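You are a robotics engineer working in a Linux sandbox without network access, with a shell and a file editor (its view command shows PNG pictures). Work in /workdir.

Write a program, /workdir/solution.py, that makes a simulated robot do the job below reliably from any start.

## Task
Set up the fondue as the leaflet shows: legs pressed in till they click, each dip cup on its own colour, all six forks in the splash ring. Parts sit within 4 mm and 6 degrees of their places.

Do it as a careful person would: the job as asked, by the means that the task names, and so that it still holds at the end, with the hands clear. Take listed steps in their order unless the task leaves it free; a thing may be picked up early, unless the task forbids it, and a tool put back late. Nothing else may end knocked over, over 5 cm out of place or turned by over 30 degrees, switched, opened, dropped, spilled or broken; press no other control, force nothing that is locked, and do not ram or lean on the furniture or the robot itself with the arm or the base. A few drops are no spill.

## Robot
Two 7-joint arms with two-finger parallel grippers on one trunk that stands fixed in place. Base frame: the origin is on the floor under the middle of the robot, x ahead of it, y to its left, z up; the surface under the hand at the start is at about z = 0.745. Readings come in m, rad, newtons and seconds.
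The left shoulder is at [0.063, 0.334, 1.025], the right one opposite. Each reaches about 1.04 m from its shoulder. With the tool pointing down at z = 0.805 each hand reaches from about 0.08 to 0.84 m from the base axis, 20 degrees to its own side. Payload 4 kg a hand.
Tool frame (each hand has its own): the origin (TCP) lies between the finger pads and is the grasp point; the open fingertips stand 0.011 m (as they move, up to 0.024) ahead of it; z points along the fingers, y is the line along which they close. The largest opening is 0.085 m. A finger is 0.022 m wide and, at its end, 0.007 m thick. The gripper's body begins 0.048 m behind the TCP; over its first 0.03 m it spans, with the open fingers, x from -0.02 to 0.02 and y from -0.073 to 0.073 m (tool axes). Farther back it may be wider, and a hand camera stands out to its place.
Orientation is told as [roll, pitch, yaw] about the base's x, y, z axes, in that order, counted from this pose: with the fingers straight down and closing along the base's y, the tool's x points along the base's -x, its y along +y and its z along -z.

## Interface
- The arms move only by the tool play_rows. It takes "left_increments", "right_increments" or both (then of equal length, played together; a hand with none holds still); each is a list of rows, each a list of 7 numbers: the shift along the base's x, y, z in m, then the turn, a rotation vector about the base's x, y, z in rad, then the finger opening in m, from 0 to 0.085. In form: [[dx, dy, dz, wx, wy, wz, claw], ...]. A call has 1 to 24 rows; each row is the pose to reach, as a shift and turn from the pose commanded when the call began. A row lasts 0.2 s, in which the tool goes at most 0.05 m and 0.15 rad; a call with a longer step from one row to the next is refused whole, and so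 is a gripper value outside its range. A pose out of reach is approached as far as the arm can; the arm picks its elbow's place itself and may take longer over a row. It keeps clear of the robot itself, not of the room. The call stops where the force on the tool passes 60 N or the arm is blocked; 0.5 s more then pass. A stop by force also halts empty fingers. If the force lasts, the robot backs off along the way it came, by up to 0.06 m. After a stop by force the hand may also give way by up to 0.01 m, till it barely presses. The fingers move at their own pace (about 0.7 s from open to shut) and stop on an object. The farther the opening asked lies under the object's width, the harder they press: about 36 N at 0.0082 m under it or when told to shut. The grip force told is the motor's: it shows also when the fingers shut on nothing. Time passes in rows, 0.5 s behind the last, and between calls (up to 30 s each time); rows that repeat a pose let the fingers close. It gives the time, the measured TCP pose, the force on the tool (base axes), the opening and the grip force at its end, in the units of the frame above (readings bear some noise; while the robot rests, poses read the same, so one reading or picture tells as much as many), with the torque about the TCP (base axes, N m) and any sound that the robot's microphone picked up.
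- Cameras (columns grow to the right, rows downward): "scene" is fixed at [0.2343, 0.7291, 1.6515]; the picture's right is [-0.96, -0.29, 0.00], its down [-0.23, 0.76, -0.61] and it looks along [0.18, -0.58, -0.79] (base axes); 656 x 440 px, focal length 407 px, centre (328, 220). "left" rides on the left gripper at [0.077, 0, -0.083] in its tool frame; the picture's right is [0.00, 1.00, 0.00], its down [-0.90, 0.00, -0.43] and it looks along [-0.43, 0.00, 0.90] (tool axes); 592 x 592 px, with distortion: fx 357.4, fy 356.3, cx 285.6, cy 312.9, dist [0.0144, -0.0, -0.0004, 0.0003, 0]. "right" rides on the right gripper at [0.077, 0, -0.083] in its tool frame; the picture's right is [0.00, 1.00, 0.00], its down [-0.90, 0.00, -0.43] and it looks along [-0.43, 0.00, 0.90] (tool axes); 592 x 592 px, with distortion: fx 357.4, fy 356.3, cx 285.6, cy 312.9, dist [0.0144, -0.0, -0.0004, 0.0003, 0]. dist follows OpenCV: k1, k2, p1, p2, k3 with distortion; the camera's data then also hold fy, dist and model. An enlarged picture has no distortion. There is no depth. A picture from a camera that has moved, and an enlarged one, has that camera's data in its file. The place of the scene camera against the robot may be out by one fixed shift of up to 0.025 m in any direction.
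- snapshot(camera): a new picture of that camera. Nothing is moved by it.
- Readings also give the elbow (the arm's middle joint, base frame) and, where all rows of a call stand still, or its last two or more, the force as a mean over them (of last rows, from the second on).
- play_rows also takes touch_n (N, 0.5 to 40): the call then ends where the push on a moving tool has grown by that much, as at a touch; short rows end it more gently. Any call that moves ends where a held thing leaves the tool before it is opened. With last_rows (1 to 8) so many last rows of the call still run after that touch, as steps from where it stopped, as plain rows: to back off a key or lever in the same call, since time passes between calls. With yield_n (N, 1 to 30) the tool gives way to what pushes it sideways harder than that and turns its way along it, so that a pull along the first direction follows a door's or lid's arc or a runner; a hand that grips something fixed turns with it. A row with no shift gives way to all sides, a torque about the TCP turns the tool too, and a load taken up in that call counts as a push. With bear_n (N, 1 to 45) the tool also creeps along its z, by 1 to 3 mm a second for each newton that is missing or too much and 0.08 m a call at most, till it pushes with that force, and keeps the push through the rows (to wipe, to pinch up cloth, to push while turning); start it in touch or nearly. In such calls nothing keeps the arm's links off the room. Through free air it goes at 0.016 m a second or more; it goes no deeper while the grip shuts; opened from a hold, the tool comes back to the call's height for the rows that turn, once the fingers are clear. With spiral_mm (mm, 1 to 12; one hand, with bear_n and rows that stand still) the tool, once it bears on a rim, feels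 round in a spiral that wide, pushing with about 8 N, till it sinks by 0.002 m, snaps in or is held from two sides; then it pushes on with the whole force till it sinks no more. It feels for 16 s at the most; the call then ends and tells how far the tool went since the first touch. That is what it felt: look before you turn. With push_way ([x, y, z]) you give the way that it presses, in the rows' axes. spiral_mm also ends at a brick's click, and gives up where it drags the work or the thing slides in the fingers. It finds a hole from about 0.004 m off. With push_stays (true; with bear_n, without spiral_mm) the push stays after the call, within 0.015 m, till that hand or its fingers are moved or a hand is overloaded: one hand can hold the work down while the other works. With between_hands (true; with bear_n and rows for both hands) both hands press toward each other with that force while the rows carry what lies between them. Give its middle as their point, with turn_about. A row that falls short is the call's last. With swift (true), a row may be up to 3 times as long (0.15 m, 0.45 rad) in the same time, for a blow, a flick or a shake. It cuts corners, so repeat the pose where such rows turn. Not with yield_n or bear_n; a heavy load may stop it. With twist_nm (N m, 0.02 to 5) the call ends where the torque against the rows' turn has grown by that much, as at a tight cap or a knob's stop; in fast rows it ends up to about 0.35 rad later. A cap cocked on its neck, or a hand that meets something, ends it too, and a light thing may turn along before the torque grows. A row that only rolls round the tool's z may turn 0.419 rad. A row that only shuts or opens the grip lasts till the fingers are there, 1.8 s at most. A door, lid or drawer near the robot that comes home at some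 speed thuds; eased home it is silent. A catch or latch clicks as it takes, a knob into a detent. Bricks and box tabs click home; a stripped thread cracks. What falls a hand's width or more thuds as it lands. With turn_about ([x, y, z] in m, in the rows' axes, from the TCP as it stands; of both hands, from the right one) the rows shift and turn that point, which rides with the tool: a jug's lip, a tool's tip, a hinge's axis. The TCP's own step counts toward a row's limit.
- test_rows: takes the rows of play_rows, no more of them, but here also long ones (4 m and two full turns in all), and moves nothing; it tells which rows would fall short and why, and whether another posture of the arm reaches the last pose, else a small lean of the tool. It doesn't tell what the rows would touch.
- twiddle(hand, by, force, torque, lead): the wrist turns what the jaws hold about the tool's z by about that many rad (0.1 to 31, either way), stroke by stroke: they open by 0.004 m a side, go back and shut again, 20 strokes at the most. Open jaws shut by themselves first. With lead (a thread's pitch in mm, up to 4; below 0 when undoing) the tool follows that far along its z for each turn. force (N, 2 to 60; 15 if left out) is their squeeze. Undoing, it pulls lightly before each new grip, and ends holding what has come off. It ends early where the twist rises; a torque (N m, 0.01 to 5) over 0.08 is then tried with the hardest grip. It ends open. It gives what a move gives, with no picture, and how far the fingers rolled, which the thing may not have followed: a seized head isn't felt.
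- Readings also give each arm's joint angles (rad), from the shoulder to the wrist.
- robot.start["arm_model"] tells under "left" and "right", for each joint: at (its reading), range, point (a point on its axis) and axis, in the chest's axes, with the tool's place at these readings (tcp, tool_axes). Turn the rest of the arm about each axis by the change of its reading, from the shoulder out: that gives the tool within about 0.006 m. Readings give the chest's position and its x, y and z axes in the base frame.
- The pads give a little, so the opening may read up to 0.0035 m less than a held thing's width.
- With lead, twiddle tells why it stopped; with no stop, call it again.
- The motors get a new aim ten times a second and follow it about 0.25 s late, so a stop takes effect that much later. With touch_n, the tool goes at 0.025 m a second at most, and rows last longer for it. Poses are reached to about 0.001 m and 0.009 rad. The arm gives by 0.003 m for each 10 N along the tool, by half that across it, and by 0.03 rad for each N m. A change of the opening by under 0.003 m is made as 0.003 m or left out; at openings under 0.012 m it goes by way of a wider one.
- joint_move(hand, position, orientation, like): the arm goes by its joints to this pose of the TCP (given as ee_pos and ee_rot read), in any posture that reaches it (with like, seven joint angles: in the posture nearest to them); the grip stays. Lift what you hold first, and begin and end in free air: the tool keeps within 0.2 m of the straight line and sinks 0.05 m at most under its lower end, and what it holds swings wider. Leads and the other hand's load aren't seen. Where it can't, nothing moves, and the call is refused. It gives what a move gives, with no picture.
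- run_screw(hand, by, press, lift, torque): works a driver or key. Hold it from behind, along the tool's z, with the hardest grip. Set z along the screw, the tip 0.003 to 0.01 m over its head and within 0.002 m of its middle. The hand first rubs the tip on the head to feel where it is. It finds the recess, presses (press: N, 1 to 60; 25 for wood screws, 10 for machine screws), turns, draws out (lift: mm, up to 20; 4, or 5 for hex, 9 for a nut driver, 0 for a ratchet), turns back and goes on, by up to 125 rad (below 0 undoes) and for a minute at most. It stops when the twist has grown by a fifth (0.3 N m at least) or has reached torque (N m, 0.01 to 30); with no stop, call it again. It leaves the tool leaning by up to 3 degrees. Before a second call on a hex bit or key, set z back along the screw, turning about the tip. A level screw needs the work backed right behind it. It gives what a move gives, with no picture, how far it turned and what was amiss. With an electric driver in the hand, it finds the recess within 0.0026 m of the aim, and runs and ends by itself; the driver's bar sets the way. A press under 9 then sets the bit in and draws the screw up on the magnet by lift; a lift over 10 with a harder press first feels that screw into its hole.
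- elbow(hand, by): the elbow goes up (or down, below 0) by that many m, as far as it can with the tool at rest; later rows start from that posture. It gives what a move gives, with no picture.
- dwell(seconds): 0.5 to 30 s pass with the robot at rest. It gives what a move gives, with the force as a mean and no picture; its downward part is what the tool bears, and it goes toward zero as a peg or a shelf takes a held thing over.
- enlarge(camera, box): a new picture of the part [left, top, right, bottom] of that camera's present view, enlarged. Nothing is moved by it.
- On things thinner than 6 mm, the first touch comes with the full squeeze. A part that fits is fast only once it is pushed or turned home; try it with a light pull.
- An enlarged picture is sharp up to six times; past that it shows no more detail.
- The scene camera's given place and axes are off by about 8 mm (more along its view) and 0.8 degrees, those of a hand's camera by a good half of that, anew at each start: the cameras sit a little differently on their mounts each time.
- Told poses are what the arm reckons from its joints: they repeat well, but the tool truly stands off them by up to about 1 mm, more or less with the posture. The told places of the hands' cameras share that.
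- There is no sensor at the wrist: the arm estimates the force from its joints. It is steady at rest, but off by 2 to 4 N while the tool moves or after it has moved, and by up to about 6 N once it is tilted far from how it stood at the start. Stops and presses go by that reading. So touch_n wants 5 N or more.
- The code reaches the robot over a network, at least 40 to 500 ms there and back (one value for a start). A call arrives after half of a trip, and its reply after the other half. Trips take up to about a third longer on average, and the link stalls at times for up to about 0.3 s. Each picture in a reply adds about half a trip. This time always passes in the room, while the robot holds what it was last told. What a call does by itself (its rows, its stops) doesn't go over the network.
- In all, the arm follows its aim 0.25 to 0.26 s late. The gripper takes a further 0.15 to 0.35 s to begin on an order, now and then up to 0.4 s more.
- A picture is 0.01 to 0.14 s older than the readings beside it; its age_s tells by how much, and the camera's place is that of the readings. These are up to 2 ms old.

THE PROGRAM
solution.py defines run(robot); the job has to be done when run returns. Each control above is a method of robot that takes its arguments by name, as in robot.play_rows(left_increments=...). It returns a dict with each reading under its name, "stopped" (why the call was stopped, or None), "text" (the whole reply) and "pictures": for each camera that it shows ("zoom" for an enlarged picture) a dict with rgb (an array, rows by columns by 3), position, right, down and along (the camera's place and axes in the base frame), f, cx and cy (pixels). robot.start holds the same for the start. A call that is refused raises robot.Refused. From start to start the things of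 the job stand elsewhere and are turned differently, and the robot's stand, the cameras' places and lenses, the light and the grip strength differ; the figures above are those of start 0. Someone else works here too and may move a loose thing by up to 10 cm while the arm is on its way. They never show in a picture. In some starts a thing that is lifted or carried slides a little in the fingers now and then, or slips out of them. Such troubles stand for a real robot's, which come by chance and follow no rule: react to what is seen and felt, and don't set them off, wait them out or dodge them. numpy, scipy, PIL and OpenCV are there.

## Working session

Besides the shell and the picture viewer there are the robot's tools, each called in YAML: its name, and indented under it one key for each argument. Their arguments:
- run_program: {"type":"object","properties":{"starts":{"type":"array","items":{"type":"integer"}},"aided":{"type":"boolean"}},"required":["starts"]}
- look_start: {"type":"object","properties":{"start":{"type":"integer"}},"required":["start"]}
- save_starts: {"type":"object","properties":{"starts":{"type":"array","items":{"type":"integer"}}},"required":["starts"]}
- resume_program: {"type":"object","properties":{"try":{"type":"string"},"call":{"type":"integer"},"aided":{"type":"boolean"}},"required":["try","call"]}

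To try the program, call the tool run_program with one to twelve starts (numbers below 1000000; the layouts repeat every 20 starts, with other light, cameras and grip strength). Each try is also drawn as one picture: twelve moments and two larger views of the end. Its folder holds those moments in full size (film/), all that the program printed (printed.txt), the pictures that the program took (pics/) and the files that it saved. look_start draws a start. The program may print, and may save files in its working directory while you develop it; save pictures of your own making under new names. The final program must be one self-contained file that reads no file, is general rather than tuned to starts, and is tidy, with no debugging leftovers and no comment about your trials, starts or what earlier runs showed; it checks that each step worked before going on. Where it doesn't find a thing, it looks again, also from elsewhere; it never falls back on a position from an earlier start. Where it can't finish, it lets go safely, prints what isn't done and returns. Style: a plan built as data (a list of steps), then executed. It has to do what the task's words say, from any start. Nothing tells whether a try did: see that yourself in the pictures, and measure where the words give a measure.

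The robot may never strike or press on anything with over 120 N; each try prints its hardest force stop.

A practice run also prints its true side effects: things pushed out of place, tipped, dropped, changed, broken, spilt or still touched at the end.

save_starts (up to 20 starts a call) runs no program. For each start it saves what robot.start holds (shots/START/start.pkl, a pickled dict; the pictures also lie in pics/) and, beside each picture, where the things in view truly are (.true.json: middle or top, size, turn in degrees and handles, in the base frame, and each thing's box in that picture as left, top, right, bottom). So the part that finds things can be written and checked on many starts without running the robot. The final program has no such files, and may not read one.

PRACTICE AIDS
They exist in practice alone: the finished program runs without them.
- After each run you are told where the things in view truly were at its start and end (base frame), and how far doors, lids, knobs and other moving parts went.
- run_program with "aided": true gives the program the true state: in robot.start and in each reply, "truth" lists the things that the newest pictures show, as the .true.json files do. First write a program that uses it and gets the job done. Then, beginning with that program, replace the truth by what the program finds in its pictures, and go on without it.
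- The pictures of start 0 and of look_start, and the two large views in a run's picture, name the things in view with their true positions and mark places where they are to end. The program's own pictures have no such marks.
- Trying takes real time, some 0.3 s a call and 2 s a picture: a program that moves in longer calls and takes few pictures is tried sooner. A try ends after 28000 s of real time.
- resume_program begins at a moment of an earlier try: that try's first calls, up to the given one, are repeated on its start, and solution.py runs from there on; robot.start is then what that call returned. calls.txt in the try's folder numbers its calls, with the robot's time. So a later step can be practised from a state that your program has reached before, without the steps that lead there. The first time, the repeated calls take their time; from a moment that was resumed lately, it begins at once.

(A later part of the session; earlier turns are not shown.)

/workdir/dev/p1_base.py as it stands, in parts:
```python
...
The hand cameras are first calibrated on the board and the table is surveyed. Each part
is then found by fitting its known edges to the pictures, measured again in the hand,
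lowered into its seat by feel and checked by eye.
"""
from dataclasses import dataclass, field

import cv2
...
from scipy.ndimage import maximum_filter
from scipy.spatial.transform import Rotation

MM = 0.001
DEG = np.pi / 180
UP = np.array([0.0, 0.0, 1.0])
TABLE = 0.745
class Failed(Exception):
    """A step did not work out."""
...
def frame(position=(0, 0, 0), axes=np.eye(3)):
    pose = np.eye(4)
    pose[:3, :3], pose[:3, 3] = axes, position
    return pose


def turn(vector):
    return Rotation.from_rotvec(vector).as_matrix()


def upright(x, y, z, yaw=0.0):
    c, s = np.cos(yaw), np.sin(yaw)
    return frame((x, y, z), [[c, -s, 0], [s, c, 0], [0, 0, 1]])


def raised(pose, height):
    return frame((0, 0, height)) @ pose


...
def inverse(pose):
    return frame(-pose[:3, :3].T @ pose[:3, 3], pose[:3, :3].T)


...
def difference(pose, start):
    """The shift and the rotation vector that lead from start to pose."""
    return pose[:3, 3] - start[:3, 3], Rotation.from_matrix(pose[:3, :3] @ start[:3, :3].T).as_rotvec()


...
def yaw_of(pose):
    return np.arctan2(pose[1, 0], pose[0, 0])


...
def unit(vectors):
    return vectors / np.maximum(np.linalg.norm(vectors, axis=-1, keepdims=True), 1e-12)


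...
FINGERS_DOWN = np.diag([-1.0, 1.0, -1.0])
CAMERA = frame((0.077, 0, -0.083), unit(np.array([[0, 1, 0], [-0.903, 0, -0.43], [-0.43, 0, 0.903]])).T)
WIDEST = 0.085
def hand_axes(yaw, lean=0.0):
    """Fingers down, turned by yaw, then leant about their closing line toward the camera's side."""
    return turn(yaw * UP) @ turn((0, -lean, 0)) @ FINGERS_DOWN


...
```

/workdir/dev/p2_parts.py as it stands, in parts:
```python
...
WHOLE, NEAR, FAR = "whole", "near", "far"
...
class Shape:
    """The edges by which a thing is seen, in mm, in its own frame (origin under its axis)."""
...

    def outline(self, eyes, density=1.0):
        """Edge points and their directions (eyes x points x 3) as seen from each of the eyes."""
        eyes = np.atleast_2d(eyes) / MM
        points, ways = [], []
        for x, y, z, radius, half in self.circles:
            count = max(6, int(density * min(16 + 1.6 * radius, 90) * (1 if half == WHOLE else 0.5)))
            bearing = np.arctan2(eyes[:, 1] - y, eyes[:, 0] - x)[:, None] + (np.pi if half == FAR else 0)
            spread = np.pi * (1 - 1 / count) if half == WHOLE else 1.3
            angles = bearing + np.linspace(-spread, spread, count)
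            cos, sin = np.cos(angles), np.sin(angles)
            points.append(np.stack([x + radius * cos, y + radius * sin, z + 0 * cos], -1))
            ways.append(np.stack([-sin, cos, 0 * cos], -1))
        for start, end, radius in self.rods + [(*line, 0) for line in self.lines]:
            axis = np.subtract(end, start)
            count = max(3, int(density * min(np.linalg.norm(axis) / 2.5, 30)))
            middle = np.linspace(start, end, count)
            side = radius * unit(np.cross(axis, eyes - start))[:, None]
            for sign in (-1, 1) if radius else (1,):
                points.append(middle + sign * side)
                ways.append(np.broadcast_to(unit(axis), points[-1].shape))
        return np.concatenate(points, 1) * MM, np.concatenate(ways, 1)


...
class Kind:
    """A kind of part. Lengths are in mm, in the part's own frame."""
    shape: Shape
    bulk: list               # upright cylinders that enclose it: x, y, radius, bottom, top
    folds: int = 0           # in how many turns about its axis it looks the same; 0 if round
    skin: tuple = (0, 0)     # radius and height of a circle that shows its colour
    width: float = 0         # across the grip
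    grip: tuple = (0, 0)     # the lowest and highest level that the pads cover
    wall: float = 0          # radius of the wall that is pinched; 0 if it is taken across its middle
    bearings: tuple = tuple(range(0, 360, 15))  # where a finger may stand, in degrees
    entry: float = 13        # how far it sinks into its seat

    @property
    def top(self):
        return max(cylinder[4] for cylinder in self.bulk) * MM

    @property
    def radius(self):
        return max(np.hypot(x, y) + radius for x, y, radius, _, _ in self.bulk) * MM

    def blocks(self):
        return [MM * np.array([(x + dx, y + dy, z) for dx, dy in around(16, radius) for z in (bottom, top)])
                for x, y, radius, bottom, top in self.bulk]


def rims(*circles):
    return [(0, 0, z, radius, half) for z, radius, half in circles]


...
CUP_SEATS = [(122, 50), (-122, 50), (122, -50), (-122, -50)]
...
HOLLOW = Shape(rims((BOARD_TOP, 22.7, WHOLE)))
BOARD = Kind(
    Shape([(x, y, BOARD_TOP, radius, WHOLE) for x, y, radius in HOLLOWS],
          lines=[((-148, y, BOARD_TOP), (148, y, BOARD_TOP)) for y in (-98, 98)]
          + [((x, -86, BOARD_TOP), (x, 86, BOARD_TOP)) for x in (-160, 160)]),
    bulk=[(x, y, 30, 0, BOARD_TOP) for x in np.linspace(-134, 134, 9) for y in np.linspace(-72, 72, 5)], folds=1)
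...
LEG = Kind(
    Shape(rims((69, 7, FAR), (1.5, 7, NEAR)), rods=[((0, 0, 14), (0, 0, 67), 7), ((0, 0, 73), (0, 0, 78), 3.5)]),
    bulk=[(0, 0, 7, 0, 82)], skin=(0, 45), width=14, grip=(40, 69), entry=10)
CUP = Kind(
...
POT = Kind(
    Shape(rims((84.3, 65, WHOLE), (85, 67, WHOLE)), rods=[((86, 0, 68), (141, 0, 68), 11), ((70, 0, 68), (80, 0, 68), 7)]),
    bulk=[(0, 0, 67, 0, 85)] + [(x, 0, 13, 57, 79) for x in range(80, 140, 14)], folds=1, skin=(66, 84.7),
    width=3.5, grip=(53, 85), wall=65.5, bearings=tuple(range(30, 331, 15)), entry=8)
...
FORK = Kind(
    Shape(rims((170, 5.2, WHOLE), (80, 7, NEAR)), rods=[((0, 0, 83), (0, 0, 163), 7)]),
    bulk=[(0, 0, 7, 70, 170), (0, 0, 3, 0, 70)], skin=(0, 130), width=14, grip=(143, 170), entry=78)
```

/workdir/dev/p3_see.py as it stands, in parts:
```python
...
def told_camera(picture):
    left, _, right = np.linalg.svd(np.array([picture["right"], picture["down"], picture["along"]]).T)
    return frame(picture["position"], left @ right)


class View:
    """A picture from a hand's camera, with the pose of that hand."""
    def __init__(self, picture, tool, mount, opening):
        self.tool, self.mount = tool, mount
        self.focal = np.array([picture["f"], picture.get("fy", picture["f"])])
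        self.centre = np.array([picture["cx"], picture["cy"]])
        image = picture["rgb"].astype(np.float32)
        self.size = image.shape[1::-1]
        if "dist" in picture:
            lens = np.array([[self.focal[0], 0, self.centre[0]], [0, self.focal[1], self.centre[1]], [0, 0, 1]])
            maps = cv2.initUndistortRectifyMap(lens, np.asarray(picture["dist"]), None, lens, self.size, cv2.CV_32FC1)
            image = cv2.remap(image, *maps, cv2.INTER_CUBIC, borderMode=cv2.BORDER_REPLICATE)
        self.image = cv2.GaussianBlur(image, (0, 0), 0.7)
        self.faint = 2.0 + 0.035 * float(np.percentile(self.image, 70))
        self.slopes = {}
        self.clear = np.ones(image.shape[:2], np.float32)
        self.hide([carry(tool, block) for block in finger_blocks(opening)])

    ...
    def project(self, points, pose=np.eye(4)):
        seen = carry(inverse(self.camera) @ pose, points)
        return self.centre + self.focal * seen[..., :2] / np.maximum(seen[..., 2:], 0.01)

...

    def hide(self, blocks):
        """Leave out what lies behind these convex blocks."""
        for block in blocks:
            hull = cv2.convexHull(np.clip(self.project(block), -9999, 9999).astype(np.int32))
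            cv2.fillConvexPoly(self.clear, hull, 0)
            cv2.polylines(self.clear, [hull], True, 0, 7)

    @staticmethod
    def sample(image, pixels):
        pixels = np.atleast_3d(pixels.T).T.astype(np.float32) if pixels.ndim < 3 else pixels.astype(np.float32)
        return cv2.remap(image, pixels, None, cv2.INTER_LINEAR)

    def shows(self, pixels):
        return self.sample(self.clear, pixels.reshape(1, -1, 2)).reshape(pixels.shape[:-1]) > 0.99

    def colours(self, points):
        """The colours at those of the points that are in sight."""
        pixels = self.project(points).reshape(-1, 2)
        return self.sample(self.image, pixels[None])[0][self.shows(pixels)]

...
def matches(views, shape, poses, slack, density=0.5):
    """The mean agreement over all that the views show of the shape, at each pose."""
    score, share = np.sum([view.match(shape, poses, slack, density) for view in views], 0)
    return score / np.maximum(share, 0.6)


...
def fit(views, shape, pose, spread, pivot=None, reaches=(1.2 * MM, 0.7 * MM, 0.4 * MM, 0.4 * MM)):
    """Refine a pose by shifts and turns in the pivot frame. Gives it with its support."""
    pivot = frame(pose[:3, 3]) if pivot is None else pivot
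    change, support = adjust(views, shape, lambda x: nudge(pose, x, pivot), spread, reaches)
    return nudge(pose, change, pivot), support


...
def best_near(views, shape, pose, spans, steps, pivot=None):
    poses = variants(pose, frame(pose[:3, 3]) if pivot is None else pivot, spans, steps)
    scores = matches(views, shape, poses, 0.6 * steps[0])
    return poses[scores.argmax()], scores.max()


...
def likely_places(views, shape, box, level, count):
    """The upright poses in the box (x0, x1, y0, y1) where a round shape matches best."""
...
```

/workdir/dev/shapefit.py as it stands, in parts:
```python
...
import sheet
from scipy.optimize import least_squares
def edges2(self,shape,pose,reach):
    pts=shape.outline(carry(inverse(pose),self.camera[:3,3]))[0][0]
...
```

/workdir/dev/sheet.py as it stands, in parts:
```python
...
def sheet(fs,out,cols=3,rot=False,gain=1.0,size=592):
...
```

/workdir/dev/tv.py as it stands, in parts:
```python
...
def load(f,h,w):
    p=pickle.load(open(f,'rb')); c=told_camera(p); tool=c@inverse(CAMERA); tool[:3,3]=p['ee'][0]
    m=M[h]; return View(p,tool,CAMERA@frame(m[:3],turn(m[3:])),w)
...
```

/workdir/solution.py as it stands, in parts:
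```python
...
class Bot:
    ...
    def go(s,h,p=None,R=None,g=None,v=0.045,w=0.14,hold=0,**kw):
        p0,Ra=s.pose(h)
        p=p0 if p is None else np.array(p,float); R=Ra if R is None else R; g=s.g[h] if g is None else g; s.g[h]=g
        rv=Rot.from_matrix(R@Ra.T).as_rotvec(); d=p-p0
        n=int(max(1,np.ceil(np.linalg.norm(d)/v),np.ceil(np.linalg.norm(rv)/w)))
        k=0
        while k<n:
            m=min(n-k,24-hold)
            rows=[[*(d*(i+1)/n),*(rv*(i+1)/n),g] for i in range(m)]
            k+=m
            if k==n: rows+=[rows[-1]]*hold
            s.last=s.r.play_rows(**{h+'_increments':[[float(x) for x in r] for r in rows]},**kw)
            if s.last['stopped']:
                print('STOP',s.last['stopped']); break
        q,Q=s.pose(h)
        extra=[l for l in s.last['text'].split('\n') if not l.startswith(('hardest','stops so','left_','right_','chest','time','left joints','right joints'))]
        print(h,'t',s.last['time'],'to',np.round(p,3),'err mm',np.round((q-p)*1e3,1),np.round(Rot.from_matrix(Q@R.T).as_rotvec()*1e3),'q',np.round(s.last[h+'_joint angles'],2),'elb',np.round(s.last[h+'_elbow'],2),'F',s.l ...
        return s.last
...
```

View /tmp/a.png

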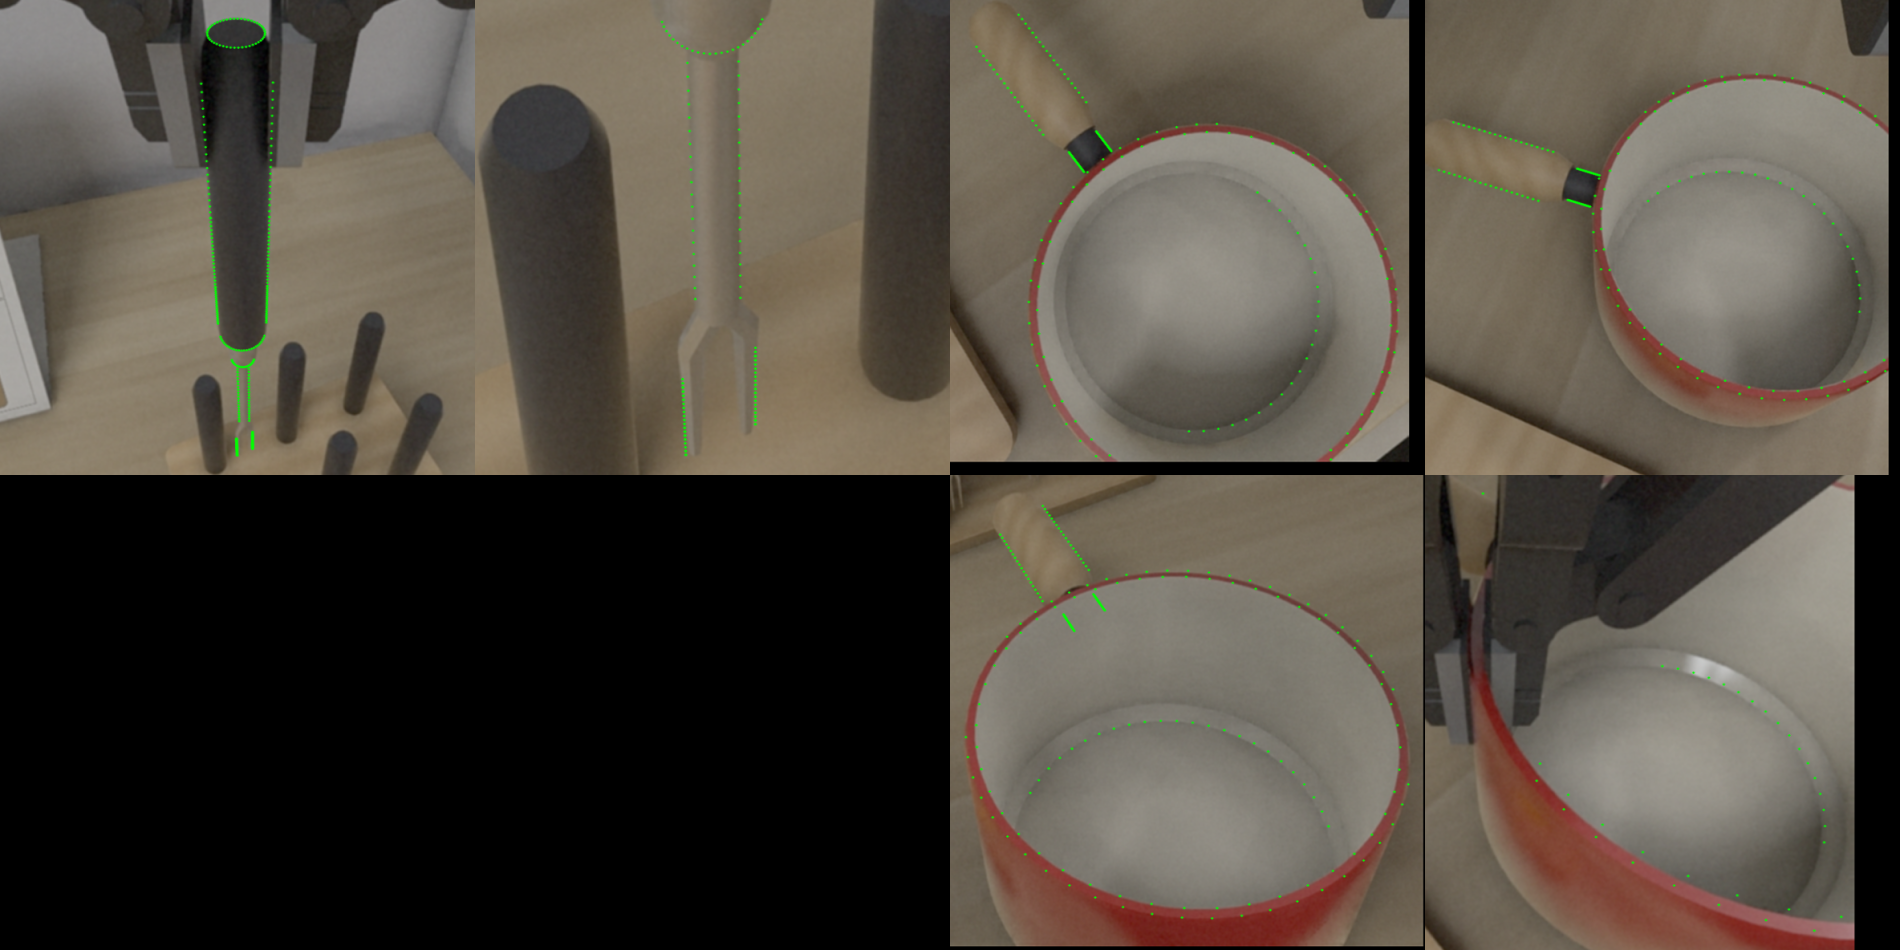

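```bash
cd /workdir
python3 - <<'E'
import re
s=open('dev/p2_parts.py').read()
s=s.replace('''    def outline(self, eyes, density=1.0):''','''    @property
    def round(self):
        """The edges that look the same however the thing is turned."""
        return Shape([circle for circle in self.circles if circle[:2] == (0, 0)],
                     [rod for rod in self.rods if rod[0][:2] == (0, 0)])

    def outline(self, eyes, density=1.0):''')
s=s.replace('''    Shape(rims((69, 7, FAR), (1.5, 7, NEAR)), rods=[((0, 0, 14), (0, 0, 67), 7), ((0, 0, 73), (0, 0, 78), 3.5)]),
    bulk=[(0, 0, 7, 0, 82)], skin=(0, 45), width=14, grip=(40, 69), entry=10)''','''    Shape(rims((68, 6.9, WHOLE), (68, 3.5, NEAR), (80, 1.5, WHOLE)),
          rods=[((0, 0, 15), (0, 0, 66), 6.9), ((0, 0, 69.5), (0, 0, 76), 3.5)]),
    bulk=[(0, 0, 7, 0, 80)], skin=(0, 45), width=14, grip=(38, 68), level=4)''')
s=s.replace('''    Shape(rims((84.3, 65, WHOLE), (85, 67, WHOLE)), rods=[((86, 0, 68), (141, 0, 68), 11), ((70, 0, 68), (80, 0, 68), 7)]),
    bulk=[(0, 0, 67, 0, 85)] + [(x, 0, 13, 57, 79) for x in range(80, 140, 14)], folds=1, skin=(66, 84.7),''','''    Shape(rims((84.5, 63.7, WHOLE), (84.5, 66.7, WHOLE), (9.5, 58.4, FAR)),
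          rods=[((92, 0, 62.6), (138, 0, 62.6), 10.85), ((70, 0, 62.6), (80, 0, 62.6), 6.9)]),
    bulk=[(0, 0, 67, 0, 85)] + [(x, 0, 13, 51, 74) for x in range(80, 140, 14)], folds=1, skin=(65.2, 84.5),''')
s=s.replace('''    Shape(rims((170, 5.2, WHOLE), (80, 7, NEAR)), rods=[((0, 0, 83), (0, 0, 163), 7)]),
    bulk=[(0, 0, 7, 70, 170), (0, 0, 3, 0, 70)], skin=(0, 130), width=14, grip=(143, 170), entry=78)''','''    Shape(rims((170, 5, WHOLE), (80, 6.3, NEAR)), rods=[((0, 0, 84), (0, 0, 162), 6.7)]),
    bulk=[(0, 0, 7, 66, 170), (0, 0, 3.5, 0, 66)], skin=(0, 130), width=14, grip=(143, 170), level=12, entry=78)''')
s=s.replace('''    entry: float = 13 ''','''    level: float = 0         # how high above the table it stands before the job
    entry: float = 13 ''')
open('dev/p2_parts.py','w').write(s)
s=open('dev/p3_see.py').read()
s=s.replace('''        self.tool, self.mount = tool, mount
''','''        self.picture, self.tool, self.camera = picture, tool, tool @ mount
''').replace('''    @property
    def camera(self):
        return self.tool @ self.mount

''','')
s=s.replace('''    @staticmethod
    def sample(image, pixels):
        pixels = np.atleast_3d(pixels.T).T.astype(np.float32) if pixels.ndim < 3 else pixels.astype(np.float32)
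        return cv2.remap(image, pixels, None, cv2.INTER_LINEAR)
''','''    def without(self, blocks):
        view = copy(self)
        view.clear = self.clear.copy()
        view.hide(blocks)
        return view

    @staticmethod
    def sample(image, pixels):
        return cv2.remap(image, pixels.astype(np.float32), None, cv2.INTER_LINEAR)
''')
open('dev/p3_see.py','w').write(s)
s=open('dev/p1_base.py').read()
s=s.replace('from dataclasses import dataclass, field\n','from copy import copy\nfrom dataclasses import dataclass, field\nfrom itertools import permutations, product\n').replace('from scipy.spatial','from scipy.optimize import least_squares\nfrom scipy.spatial')
open('dev/p1_base.py','w').write(s)
E
cat > dev/p4_arm.py <<'E'

# ---------------------------------------------------------------- the arms

UPPER_ARM, FOREARM, WRIST = 0.4208, 0.3143, 0.3095
EASY_JOINTS = np.array([(-2.0, 2.0), (-0.7, 1.8), (-1, 1), (0.3, 2.48), (-1.9, 1.9), (0.15, 1.98), (-2.8, 2.9)])
HALF_TURN = np.diag([-1.0, -1.0, 1.0])


def spin_and_bend(spin, bend):
    cs, ss, cb, sb = np.cos(spin), np.sin(spin), np.cos(bend), np.sin(bend)
    return np.array([[cs * cb, -ss, cs * sb], [ss * cb, cs, ss * sb], [-sb, 0, cb]])


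class Arm:
    """One arm with its gripper and camera. side is 1 for the left one and -1 for the right."""

    def __init__(self, robot, readings, name, side):
        self.robot, self.readings, self.name, self.side = robot, readings, name, side
        self.shoulder = np.array([0.06, 0.33 * side, 1.025])
        self.aim, self.opening, self.mount = self.pose, WIDEST, CAMERA
        seen_from = told_camera(robot.start["pictures"][name]) @ inverse(CAMERA)
        self.camera_offset = seen_from[:3, 3] - self.pose[:3, 3]

    @property
    def pose(self):
        axes = Rotation.from_euler("xyz", self.readings[self.name + "_ee_rot"]).as_matrix()
        return frame(self.readings[self.name + "_ee_pos"], axes @ FINGERS_DOWN)

    @property
    def width(self):
        return self.readings[self.name + "_gripper_width"]

    def posture(self, pose):
        """The joint angles that reach the pose with the elbow straight up, clear of the wall."""
        x, y, z = pose[:3, 3] - WRIST * pose[:3, 2] - self.shoulder
        heading = np.arctan2(y, x)
        bend = (x * x + y * y + z * z - UPPER_ARM ** 2 - FOREARM ** 2) / (2 * UPPER_ARM * FOREARM)
        elbow = np.arccos(np.clip(bend, -1, 1))
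        lift = np.arctan2(np.hypot(x, y), z) - np.arctan2(FOREARM * np.sin(elbow), UPPER_ARM + FOREARM * np.cos(elbow))
        wrist = spin_and_bend(heading, lift + elbow).T @ pose[:3, :3] @ HALF_TURN
        return np.array([-self.side * heading, lift, 0, elbow, self.side * np.arctan2(wrist[1, 2], wrist[0, 2]),
                         np.arccos(np.clip(wrist[2, 2], -1, 1)), self.side * np.arctan2(wrist[2, 1], -wrist[2, 0])])

    def tool_at(self, joints):
        upper = spin_and_bend(-self.side * joints[0], joints[1])
        fore = upper @ spin_and_bend(0, joints[3])
        axes = fore @ spin_and_bend(self.side * joints[4], joints[5]) @ spin_and_bend(self.side * joints[6] + np.pi, 0)
        return frame(self.shoulder + UPPER_ARM * upper[:, 2] + FOREARM * fore[:, 2] + WRIST * axes[:, 2], axes)

    def ease(self, pose):
        """How far (rad) the joints stay from their limits at the pose; below 0 if it is out of reach."""
        joints = self.posture(pose)
        return min((joints - EASY_JOINTS[:, 0]).min(), (EASY_JOINTS[:, 1] - joints).min())

    def within_reach(self, pose):
        """The pose, moved level toward or away from the shoulder till the arm reaches it."""
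        outward = unit((pose[:3, 3] - self.shoulder) * (1, 1, 0))
        for shift in sorted(np.arange(-0.3, 0.15, 0.01), key=abs):
            if self.ease(frame(shift * outward) @ pose) >= 0:
                return frame(shift * outward) @ pose
        return None

    def facing(self, x, y, z, twist=0.4):
        """A pose with the fingers down, turned by twist from the one whose camera looks along the arm."""
        heading = np.arctan2(y - self.shoulder[1], x - self.shoulder[0])
        return self.within_reach(frame((x, y, z), hand_axes(heading + self.side * twist)))

    def swing_path(self, start, goal):
        first, last = self.posture(start), self.posture(goal)
        return [self.tool_at(joints) for joints in np.linspace(first, last, 3 + int(np.abs(last - first).max() / 0.05))]

    def swing(self, goal):
        """Go to the goal by the joints."""
        angles = Rotation.from_matrix(goal[:3, :3] @ FINGERS_DOWN).as_euler("xyz")
        try:
            self.readings.update(self.robot.joint_move(
                hand=self.name, position=goal[:3, 3].tolist(), orientation=angles.tolist(),
                like=self.posture(goal).tolist()))
        except self.robot.Refused:
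            return self.move(goal)
        return self.arrived(goal)

    def move(self, goal, step=0.04, **feel):
        """Go straight to the goal in rows of that length. Tells whether it got there."""
        shift, rotation = difference(goal, self.aim)
        count = int(np.ceil(max(np.linalg.norm(shift) / step, np.linalg.norm(rotation) / 0.1, 1)))
        for done in range(0, count, 24):
            rows = [[*(shift * row / count), *(rotation * row / count), self.opening]
                    for row in range(1, min(count - done, 24) + 1)]
            self.readings.update(self.robot.play_rows(**{self.name + "_increments": np.array(rows).tolist()}, **feel))
            if self.readings["stopped"]:
                break
        return self.arrived(goal)

    def arrived(self, goal):
        there = not self.readings["stopped"] and np.linalg.norm(self.pose[:3, 3] - goal[:3, 3]) < 4 * MM
        self.aim = goal if there else self.pose
        return there

    def grip(self, opening):
        self.opening = min(opening, WIDEST)
        self.move(self.aim)

    def view_of(self, picture):
        tool = frame(-self.camera_offset) @ told_camera(picture) @ inverse(CAMERA)
        return View(picture, tool, self.mount, self.width)

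    def look(self):
        return self.view_of(self.robot.snapshot(camera=self.name)["pictures"][self.name])

    def look_closely(self, view, points):
        """An enlarged view of the points, given the plain view from where the hand stands."""
        pixels = np.clip(view.project(points), 0, view.size)
        side = int(np.clip(np.ptp(pixels, axis=0).max() + 24, 100, min(view.size)))
        corner = np.clip((pixels.min(0) + pixels.max(0) - side) / 2, 0, np.subtract(view.size, side)).astype(int)
        box = [*corner.tolist(), *(corner + side).tolist()]
        return self.view_of(self.robot.enlarge(camera=self.name, box=box)["pictures"]["zoom"])

E
cat > dev/p5_find.py <<'E'

# ---------------------------------------------------------------- finding things

TABLE_TOP = (0.15, 0.92, -0.6, 0.72)
ON_TABLE = (3 * MM, 3 * MM, 1e-5, 1e-5, 1e-5, 0.03)
ANY_WAY = (4 * MM, 4 * MM, 6 * MM, 0.012, 0.012, 0.02)
WIDE_REACHES = (3 * MM, 2 * MM, 1.5 * MM, 1 * MM, 0.7 * MM, 0.5 * MM)


def apparent_board(view, guess):
    """Where the board seems to stand in a view whose camera may sit some millimetres off."""
    pose, _ = best_near([view], BOARD.shape, guess, (15 * MM, 15 * MM, 12 * MM, 0, 0, 0.03),
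                        (3 * MM, 3 * MM, 4 * MM, 1, 1, 0.015))
    return fit([view], BOARD.shape, pose, ANY_WAY, reaches=WIDE_REACHES)


def find_board(view):
    """The board's pose, from any two of its cup hollows; None if the view does not show it."""
    places = [pose[:2, 3] for pose in likely_places([view], HOLLOW, TABLE_TOP, TABLE, 16)]
    guesses = []
    for (first, second), (seat, other) in product(permutations(places, 2), permutations(MM * np.array(CUP_SEATS), 2)):
        if abs(np.linalg.norm(second - first) / np.linalg.norm(other - seat) - 1) < 0.07:
            yaw = np.arctan2(*(second - first)[::-1]) - np.arctan2(*(other - seat)[::-1])
            guesses.append(upright(*(first + second) / 2, TABLE, yaw) @ upright(*-(seat + other) / 2, 0))
    if not guesses:
        return None
    best = guesses[matches([view], BOARD.shape, np.array(guesses), 3 * MM).argmax()]
    pose, support = apparent_board(view, best)
    ways_round = np.array([pose, pose @ upright(0, 0, 0, np.pi)])
    pose = ways_round[matches([view], BOARD.shape, ways_round, 0.7 * MM, 1.0).argmax()]
    return upright(*pose[:2, 3], TABLE, yaw_of(pose)) if support > 0.5 else None


def calibrate(views, board):
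    """The camera's true place on the hand and the board's pose, from views of the board."""
    outline = BOARD.shape.outline(UP, 0.3)[0][0]
    sights = []
    for view in views:
        pose, support = apparent_board(view, board)
        pixels = view.project(outline, pose)
        shown = view.shows(pixels)
        if support > 0.5 and shown.mean() > 0.3:
            sights.append((view, outline[shown], pixels[shown]))
    if len(sights) < 3:
        raise Failed("the board showed in too few views to calibrate the camera")
    spread = np.array([5 * MM, 5 * MM, 8 * MM, 0.01, 0.01, 0.01, 0.05, 0.05, 0.2])

    def solved(x):
        return CAMERA @ frame(x[:3], turn(x[3:6])), board @ upright(*x[6:8], 0, x[8])

    def misses(x):
        mount, pose = solved(x)
        return np.concatenate([x / spread] + [
            (view.project(points, view.camera @ inverse(view.tool @ mount) @ pose) - pixels).ravel() / 2
            for view, points, pixels in sights])

    return solved(least_squares(misses, np.zeros(9), x_scale=spread, loss="soft_l1").x)

E
cat > dev/x_survey.py <<'E'

SURVEY = {"left": [(0.40, 0.12, 1.08), (0.38, 0.42, 1.10), (0.60, 0.38, 1.08), (0.60, 0.15, 1.05)],
          "right": [(0.40, -0.05, 1.08), (0.36, -0.30, 1.10), (0.58, -0.27, 1.08), (0.58, -0.08, 1.05)]}
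REST = {"left": (0.38, 0.50, 1.12), "right": (0.33, -0.32, 1.15)}
def run(robot):
    import pickle,time
    log=open('log.txt','w',buffering=1)
    readings=dict(robot.start)
    L,R=arms=[Arm(robot,readings,'left',1),Arm(robot,readings,'right',-1)]
    def sw(a,g):
        t=readings['time']; ok=a.swing(g)
        print(a.name,'swing',g[:3,3].round(3),ok,'dt',round(readings['time']-t,1),'like',a.posture(g).round(2),'got',np.round(readings[a.name+'_joint angles'],2),np.round(readings[a.name+'_elbow'],2),readings['stopped'],file=log)
    for a in arms:
        print(a.name,a.pose[:3,3],readings[a.name+'_joint angles'],file=log)
    for a in (R,L):
        a.move(raised(a.aim,max(0,1.1-a.aim[2,3])))
        sw(a,a.facing(*REST[a.name]))
    out={}
    board=None
    for a in arms:
        views=[]
        for p in SURVEY[a.name][1:]+SURVEY[a.name][:1]:
            sw(a,a.facing(*p)); views.append(a.look())
        t=time.time()
        if board is None: board=find_board(views[-1])
        print('board',None if board is None else (board[:3,3],yaw_of(board)/DEG),time.time()-t,file=log)
        if board is not None:
            for tw in (2.2,0.4):
                sw(a,a.facing(*board[:2,3],0.99,tw)); views.append(a.look())
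            try:
                t=time.time(); a.mount,board=calibrate(views,board)
                print('cal',board[:3,3],yaw_of(board)/DEG,[np.round(1e3*v,1) for v in difference(a.mount,CAMERA)],time.time()-t,file=log)
            except Failed as e: print(e,file=log)
        out[a.name]=dict(mount=a.mount,board=board,views=[(v.picture,v.tool) for v in views])
        sw(a,a.facing(*REST[a.name]))
    pickle.dump(out,open('survey.pkl','wb'))
E
cat dev/p1_base.py dev/p2_parts.py dev/p3_see.py dev/p4_arm.py dev/p5_find.py dev/x_survey.py > solution.py
cat > /tmp/t.py <<'E'
import pickle,time,glob
exec(open('solution.py').read())
np.set_printoptions(suppress=True,precision=3,linewidth=200)
class R: start=pickle.load(open('shots/0/start.pkl','rb'))
rd=dict(R.start)
for n,s in(('left',1),('right',-1)):
    a=Arm(R,rd,n,s); q=a.posture(a.pose); print(q,rd[n+'_joint angles'],np.abs(a.tool_at(q)-a.pose).max(),a.camera_offset)
    for p in SURVEY[n]+[REST[n]]: g=a.facing(*p); print(g[:3,3],a.posture(g))
print(a.posture(frame((0.524,-0.234,0.925),hand_axes(-.3,.3))))
for h in 'LR':
    V=[]
    for i in range(4):
        p=pickle.load(open(f'runs/006_start0/{h}{i}.pkl','rb')); tool=told_camera(p)@inverse(CAMERA); tool[:3,3]=p['ee'][0]; V.append(View(p,tool,CAMERA,.085))
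    t=time.time(); b=find_board(V[0]); print(b[:3,3],yaw_of(b)/DEG,time.time()-t)
    m,b=calibrate(V,b); print(b[:3,3]*1e3,yaw_of(b)/DEG,difference(inverse(CAMERA)@m,np.eye(4)),time.time()-t)
print(pickle.load(open('dev/mount0.pkl','rb')))
E
python3 /tmp/t.py
```

```text
[0.651 0.16  0.    1.378 0.    1.603 2.489] [0.653, 0.161, 0.005, 1.377, -0.002, 1.604, 2.494] 3.5084782301630923e-16 [ 0.001 -0.002 -0.001]
[0.4  0.12 1.08] [0.553 0.213 0.    1.508 0.    1.421 2.742]
[0.38 0.42 1.1 ] [-0.274  0.048  0.     1.637  0.     1.457  2.742]
[0.6  0.38 1.08] [-0.092  0.573  0.     0.963  0.     1.606  2.742]
[0.6  0.15 1.05] [0.322 0.651 0.    0.921 0.    1.57  2.742]
[0.38 0.5  1.12] [-0.488  0.115  0.     1.499  0.     1.528  2.742]
[ 0.143  0.257  0.     1.516 -0.002  1.365  2.999] [-0.59, 0.466, -1.131, 1.491, 0.422, 1.449, 2.59] 2.220446049250313e-16 [ 0.001 -0.    -0.001]
[ 0.4  -0.05  1.08] [ 0.689  0.31   0.     1.377 -0.     1.455  2.742]
[ 0.36 -0.3   1.1 ] [ 0.1   -0.025  0.     1.712 -0.     1.455  2.742]
[ 0.58 -0.27  1.08] [ 0.115  0.52   0.     1.053 -0.     1.569  2.742]
[ 0.58 -0.08  1.05] [ 0.448  0.674  0.     0.878 -0.     1.589  2.742]
[ 0.33 -0.32  1.15] [ 0.037 -0.104  0.     1.624 -0.     1.622  2.742]
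[0.316 0.368 0.    1.88  0.28  0.665 2.325]
[0.402 0.009 0.745] -92.63828853501141 0.288956880569458
[397.369   8.814 745.   ] -92.7845695866964 (array([-0.   ,  0.001, -0.01 ]), array([0.001, 0.002, 0.004])) 0.7624490261077881
[0.398 0.013 0.745] -93.26492919720204 0.24245190620422363
[397.545  10.344 745.   ] -93.76600287153595 (array([-0.002, -0.001,  0.001]), array([ 0.001, -0.002,  0.009])) 0.689626932144165
{'L': array([-0.   ,  0.001, -0.01 ,  0.001,  0.001,  0.007]), 'R': array([-0.002, -0.001,  0.002,  0.   , -0.002,  0.01 ])}
```

run_program:
  starts: [1,3,9,12]

```text
start 1: the program ran to its end; ended at 67 s after 30 calls; force stops 0; side effects: none; picture: runs/008_start1/film.png
truly, at the start (base frame, m): fondue board middle [0.378, 0.148, 0.755], turned -92.0 degrees; burner cup middle [0.25, 0.394, 0.762], turned -174.0 degrees; flame regulator middle [0.376, 0.392, 0.756], turned -8.0 degrees; pot ring middle [0.355, 0.604, 0.751], turned 110.0 degrees; fondue pot middle [0.354, -0.185, 0.787], turned -108.0 degrees; splash ring middle [0.597, 0.547, 0.756], turned -2.0 degrees; fondue fork middle [0.492, -0.146, 0.842], turned -88.0 degrees; fondue fork middle [0.493, -0.191, 0.842], turned -88.0 degrees; fondue fork middle [0.495, -0.236, 0.842], turned -88.0 degrees; fondue fork middle [0.542, -0.145, 0.842], turned -88.0 degrees; fondue fork middle [0.543, -0.189, 0.842], turned -88.0 degrees; fondue fork middle [0.545, -0.234, 0.842], turned -88.0 degrees; green dip cup middle [0.617, 0.167, 0.765], turned 35.0 degrees; yellow dip cup middle [0.638, 0.074, 0.765], turned 0.0 degrees; blue dip cup middle [0.474, 0.4, 0.765], turned 82.0 degrees; white dip cup middle [0.541, 0.046, 0.765], turned -77.0 degrees
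truly, at the end (base frame, m): fondue board middle [0.378, 0.148, 0.755], turned -92.0 degrees; burner cup middle [0.25, 0.394, 0.762], turned -174.0 degrees; flame regulator middle [0.376, 0.392, 0.756], turned -8.0 degrees; pot ring middle [0.355, 0.604, 0.751], turned 110.0 degrees; fondue pot middle [0.354, -0.185, 0.787], turned -108.0 degrees; splash ring middle [0.597, 0.547, 0.756], turned -2.0 degrees; fondue fork middle [0.492, -0.146, 0.842], turned -88.0 degrees; fondue fork middle [0.493, -0.191, 0.842], turned -88.0 degrees; fondue fork middle [0.495, -0.236, 0.842], turned -88.0 degrees; fondue fork middle [0.542, -0.145, 0.842], turned -88.0 degrees; fondue fork middle [0.543, -0.189, 0.842], turned -88.0 degrees; fondue fork middle [0.545, -0.234, 0.842], turned -88.0 degrees; green dip cup middle [0.617, 0.167, 0.765], turned 35.0 degrees; yellow dip cup middle [0.638, 0.074, 0.765], turned 0.0 degrees; blue dip cup middle [0.474, 0.4, 0.765], turned 82.0 degrees; white dip cup middle [0.541, 0.046, 0.765], turned -77.0 degrees

start 3: the program ran to its end; ended at 62 s after 30 calls; force stops 0; side effects: none; picture: runs/008_start3/film.png
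truly, at the start (base frame, m): fondue board middle [0.444, 0.078, 0.755], turned -87.0 degrees; burner cup middle [0.323, 0.3, 0.762], turned -92.0 degrees; flame regulator middle [0.418, 0.319, 0.756], turned -163.0 degrees; pot ring middle [0.362, 0.532, 0.751], turned -176.0 degrees; fondue pot middle [0.394, -0.297, 0.787], turned -117.0 degrees; splash ring middle [0.549, 0.448, 0.756], turned 0.0 degrees; fondue fork middle [0.544, -0.183, 0.842], turned -93.0 degrees; fondue fork middle [0.541, -0.228, 0.842], turned -93.0 degrees; fondue fork middle [0.539, -0.273, 0.842], turned -93.0 degrees; fondue fork middle [0.594, -0.186, 0.842], turned -93.0 degrees; fondue fork middle [0.591, -0.231, 0.842], turned -93.0 degrees; fondue fork middle [0.589, -0.276, 0.842], turned -93.0 degrees; green dip cup middle [0.639, 0.025, 0.765], turned 48.0 degrees; yellow dip cup middle [0.654, -0.08, 0.765], turned -59.0 degrees; blue dip cup middle [0.631, 0.184, 0.765], turned -33.0 degrees; white dip cup middle [0.686, -0.257, 0.765], turned -173.0 degrees
truly, at the end (base frame, m): fondue board middle [0.444, 0.078, 0.755], turned -87.0 degrees; burner cup middle [0.323, 0.3, 0.762], turned -92.0 degrees; flame regulator middle [0.418, 0.319, 0.756], turned -163.0 degrees; pot ring middle [0.362, 0.532, 0.751], turned -176.0 degrees; fondue pot middle [0.394, -0.297, 0.787], turned -117.0 degrees; splash ring middle [0.549, 0.448, 0.756], turned 0.0 degrees; fondue fork middle [0.544, -0.183, 0.842], turned -93.0 degrees; fondue fork middle [0.541, -0.228, 0.842], turned -93.0 degrees; fondue fork middle [0.539, -0.273, 0.842], turned -93.0 degrees; fondue fork middle [0.594, -0.186, 0.842], turned -93.0 degrees; fondue fork middle [0.591, -0.231, 0.842], turned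 -93.0 degrees; fondue fork middle [0.589, -0.276, 0.842], turned -93.0 degrees; green dip cup middle [0.639, 0.025, 0.765], turned 48.0 degrees; yellow dip cup middle [0.654, -0.08, 0.765], turned -59.0 degrees; blue dip cup middle [0.631, 0.184, 0.765], turned -33.0 degrees; white dip cup middle [0.686, -0.257, 0.765], turned -173.0 degrees

start 9: the program ran to its end; ended at 67 s after 30 calls; force stops 0; side effects: none; picture: runs/008_start9/film.png
truly, at the start (base frame, m): fondue board middle [0.385, 0.073, 0.755], turned 90.0 degrees; burner cup middle [0.333, 0.352, 0.762], turned -39.0 degrees; flame regulator middle [0.481, 0.294, 0.756], turned -101.0 degrees; pot ring middle [0.383, 0.534, 0.751], turned -79.0 degrees; fondue pot middle [0.416, -0.276, 0.787], turned -96.0 degrees; splash ring middle [0.58, 0.456, 0.756], turned -62.0 degrees; fondue fork middle [0.534, -0.182, 0.842], turned -79.0 degrees; fondue fork middle [0.542, -0.226, 0.842], turned -79.0 degrees; fondue fork middle [0.551, -0.27, 0.842], turned -79.0 degrees; fondue fork middle [0.583, -0.173, 0.842], turned -79.0 degrees; fondue fork middle [0.592, -0.217, 0.842], turned -79.0 degrees; fondue fork middle [0.6, -0.261, 0.842], turned -79.0 degrees; green dip cup middle [0.548, 0.03, 0.765], turned -45.0 degrees; yellow dip cup middle [0.649, -0.009, 0.765], turned 3.0 degrees; blue dip cup middle [0.687, -0.111, 0.765], turned 129.0 degrees; white dip cup middle [0.716, -0.208, 0.765], turned 54.0 degrees
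truly, at the end (base frame, m): fondue board middle [0.385, 0.073, 0.755], turned 90.0 degrees; burner cup middle [0.333, 0.352, 0.762], turned -39.0 degrees; flame regulator middle [0.481, 0.294, 0.756], turned -101.0 degrees; pot ring middle [0.383, 0.534, 0.751], turned -79.0 degrees; fondue pot middle [0.416, -0.276, 0.787], turned -96.0 degrees; splash ring middle [0.58, 0.456, 0.756], turned -62.0 degrees; fondue fork middle [0.534, -0.182, 0.842], turned -79.0 degrees; fondue fork middle [0.542, -0.226, 0.842], turned -79.0 degrees; fondue fork middle [0.551, -0.27, 0.842], turned -79.0 degrees; fondue fork middle [0.583, -0.173, 0.842], turned -79.0 degrees; fondue fork middle [0.592, -0.217, 0.842], turned -79.0 degrees; fondue fork middle [0.6, -0.261, 0.842], turned -79.0 degrees; green dip cup middle [0.548, 0.03, 0.765], turned -45.0 degrees; yellow dip cup middle [0.649, -0.009, 0.765], turned 3.0 degrees; blue dip cup middle [0.687, -0.111, 0.765], turned 129.0 degrees; white dip cup middle [0.716, -0.208, 0.765], turned 54.0 degrees

start 12: the program ran to its end; ended at 58 s after 30 calls; force stops 0; side effects: none; picture: runs/008_start12/film.png
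truly, at the start (base frame, m): fondue board middle [0.559, 0.06, 0.755], turned -90.0 degrees; burner cup middle [0.405, 0.135, 0.762], turned 91.0 degrees; flame regulator middle [0.508, 0.343, 0.756], turned 167.0 degrees; pot ring middle [0.557, 0.516, 0.751], turned 13.0 degrees; fondue pot middle [0.52, -0.284, 0.787], turned 80.0 degrees; splash ring middle [0.793, 0.526, 0.756], turned 146.0 degrees; fondue fork middle [0.64, -0.15, 0.842], turned -90.0 degrees; fondue fork middle [0.64, -0.195, 0.842], turned -90.0 degrees; fondue fork middle [0.64, -0.24, 0.842], turned -90.0 degrees; fondue fork middle [0.69, -0.15, 0.842], turned -90.0 degrees; fondue fork middle [0.69, -0.195, 0.842], turned -90.0 degrees; fondue fork middle [0.69, -0.24, 0.842], turned -90.0 degrees; green dip cup middle [0.738, 0.062, 0.765], turned -56.0 degrees; yellow dip cup middle [0.755, -0.055, 0.765], turned 37.0 degrees; blue dip cup middle [0.73, 0.196, 0.765], turned -167.0 degrees; white dip cup middle [0.804, -0.206, 0.765], turned -156.0 degrees
truly, at the end (base frame, m): fondue board middle [0.559, 0.06, 0.755], turned -90.0 degrees; burner cup middle [0.405, 0.135, 0.762], turned 91.0 degrees; flame regulator middle [0.508, 0.343, 0.756], turned 167.0 degrees; pot ring middle [0.557, 0.516, 0.751], turned 13.0 degrees; fondue pot middle [0.52, -0.284, 0.787], turned 80.0 degrees; splash ring middle [0.793, 0.526, 0.756], turned 146.0 degrees; fondue fork middle [0.64, -0.15, 0.842], turned -90.0 degrees; fondue fork middle [0.64, -0.195, 0.842], turned -90.0 degrees; fondue fork middle [0.64, -0.24, 0.842], turned -90.0 degrees; fondue fork middle [0.69, -0.15, 0.842], turned -90.0 degrees; fondue fork middle [0.69, -0.195, 0.842], turned -90.0 degrees; green dip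 cup middle [0.738, 0.062, 0.765], turned -56.0 degrees; yellow dip cup middle [0.755, -0.055, 0.765], turned 37.0 degrees; blue dip cup middle [0.73, 0.196, 0.765], turned -167.0 degrees; stand leg middle [0.662, 0.28, 0.789], turned -79.0 degrees; stand leg middle [0.711, 0.29, 0.789], turned -79.0 degrees
```

```bash
cd /workdir; ls runs; for d in runs/008* runs/009* runs/01*; do echo $d; grep -v "True dt [0-6]\." $d/log.txt | cut -c1-220; done
```

```text
002_start0
003_start0
004_start6
005_start6
006_start0
007_start0
008_start1
008_start12
008_start3
008_start9
runs/008_start1
left [0.4924 0.2306 1.0523] [-0.12, 0.374, -0.51, 1.426, 0.182, 1.388, 2.749]
right [ 0.443  -0.123   1.0534] [0.047, 0.379, -0.654, 1.449, 0.23, 1.393, 2.435]
board (array([0.37784045, 0.14414532, 0.745     ]), np.float64(-91.65364814858695)) 0.3330354690551758
left swing [0.378 0.144 0.99 ] True dt 7.1 like [0.53 0.2  0.   1.82 0.   1.12 0.94] got [ 0.54  0.21  0.01  1.82 -0.    1.12  0.95] [0.14 0.29 1.44] None
cal [0.37752985 0.14803507 0.745     ] -91.4680615229566 [array([ 4.4, -0.4, -1.7]), array([-9.4, -8.3, -3.3])] 0.7042236328125
board (array([0.37752985, 0.14803507, 0.745     ]), np.float64(-91.4680615229566)) 1.0967254638671875e-05
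right swing [0.378 0.148 0.99 ] True dt 7.5 like [ 0.98  0.68  0.    1.06 -0.    1.4   2.74] got [ 0.96  0.68 -0.06  1.06  0.04  1.4   2.72] [ 0.22 -0.12  1.35] None
cal [0.3772601  0.14756784 0.745     ] -91.58529097116634 [array([ 2.5, -0.7, -0.2]), array([-2. ,  1.3, -0.6])] 0.6825823783874512
runs/008_start12
left [0.4183 0.1907 1.1444] [0.005, 0.195, -0.464, 1.346, 0.087, 1.618, 2.684]
right [ 0.471  -0.2713  1.072 ] [-0.621, 0.497, -1.227, 1.456, 0.468, 1.511, 2.55]
board (array([0.55653671, 0.0590429 , 0.745     ]), np.float64(-89.55362041474234)) 0.333834171295166
cal [0.55849805 0.05951883 0.745     ] -89.72165783198689 [array([-1.2,  1.2,  7.1]), array([-0.4, -1. ,  2.9])] 0.7263250350952148
board (array([0.55849805, 0.05951883, 0.745     ]), np.float64(-89.72165783198689)) 1.1920928955078125e-05
cal [0.55808013 0.05915856 0.745     ] -89.71618159193739 [array([ 4.6,  2.6, -8.4]), array([-2.4, -8.2, -1.6])] 0.6912205219268799
runs/008_start3
left [0.4874 0.2394 1.0432] [-0.063, 0.346, -0.382, 1.475, 0.129, 1.347, 2.812]
right [ 0.4137 -0.2006  1.1318] [-0.312, 0.234, -0.86, 1.401, 0.176, 1.585, 2.611]
board (array([0.44135544, 0.07597689, 0.745     ]), np.float64(-86.90738078828537)) 0.3258781433105469
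cal [0.44382631 0.07765235 0.745     ] -86.74194869889713 [array([-1. , -0.9,  7.5]), array([-6.1, -2.2, -2.7])] 0.6565814018249512
board (array([0.44382631, 0.07765235, 0.745     ]), np.float64(-86.74194869889713)) 1.0967254638671875e-05
cal [0.44404962 0.0773869  0.745     ] -86.8151470749242 [array([ 0.7,  1.4, -1.4]), array([ 4.5,  9.6, -6.6])] 0.7412867546081543
runs/008_start9
left [0.4411 0.131  1.1061] [0.093, 0.328, -0.565, 1.323, 0.175, 1.538, 2.501]
right [ 0.4212 -0.1843  1.0694] [-0.328, 0.319, -0.963, 1.545, 0.264, 1.414, 2.489]
board (array([0.38715269, 0.06696951, 0.745     ]), np.float64(89.95719702740647)) 0.3229258060455322
left swing [0.387 0.067 0.99 ] True dt 7.0 like [0.68 0.32 0.   1.66 0.   1.16 0.94] got [ 0.68  0.32  0.    1.66 -0.    1.16  0.95] [0.17 0.25 1.42] None
cal [0.3851918  0.07227456 0.745     ] 90.19033799340706 [array([ 0. ,  4. , -1.9]), array([-1.3,  7.4, -4.5])] 0.648829460144043
board (array([0.3851918 , 0.07227456, 0.745     ]), np.float64(90.19033799340706)) 1.0013580322265625e-05
cal [0.38492817 0.07244103 0.745     ] 90.21938583811661 [array([ 5.8,  1.1, -8.8]), array([ 6.3, -9.8, -8.9])] 0.7779347896575928
runs/009*
runs/01*grep: runs/009*/log.txt: No such file or directory
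grep: runs/01*/log.txt: No such file or directory
```

```bash
cd /workdir
python3 - <<'E'
import sys,pickle; sys.path.insert(0,'dev'); import sheet
ims=[]
for s in (12,1):
    d=pickle.load(open(f'runs/008_start{s}/survey.pkl','rb'))
    for a in d: ims+=[p['rgb'][:,:,::-1] for p,t in d[a]['views'][:4]]
sheet.sheet(ims,'/tmp/a.png',4,1,1.2,450)
E
```

```text
(no output)
```

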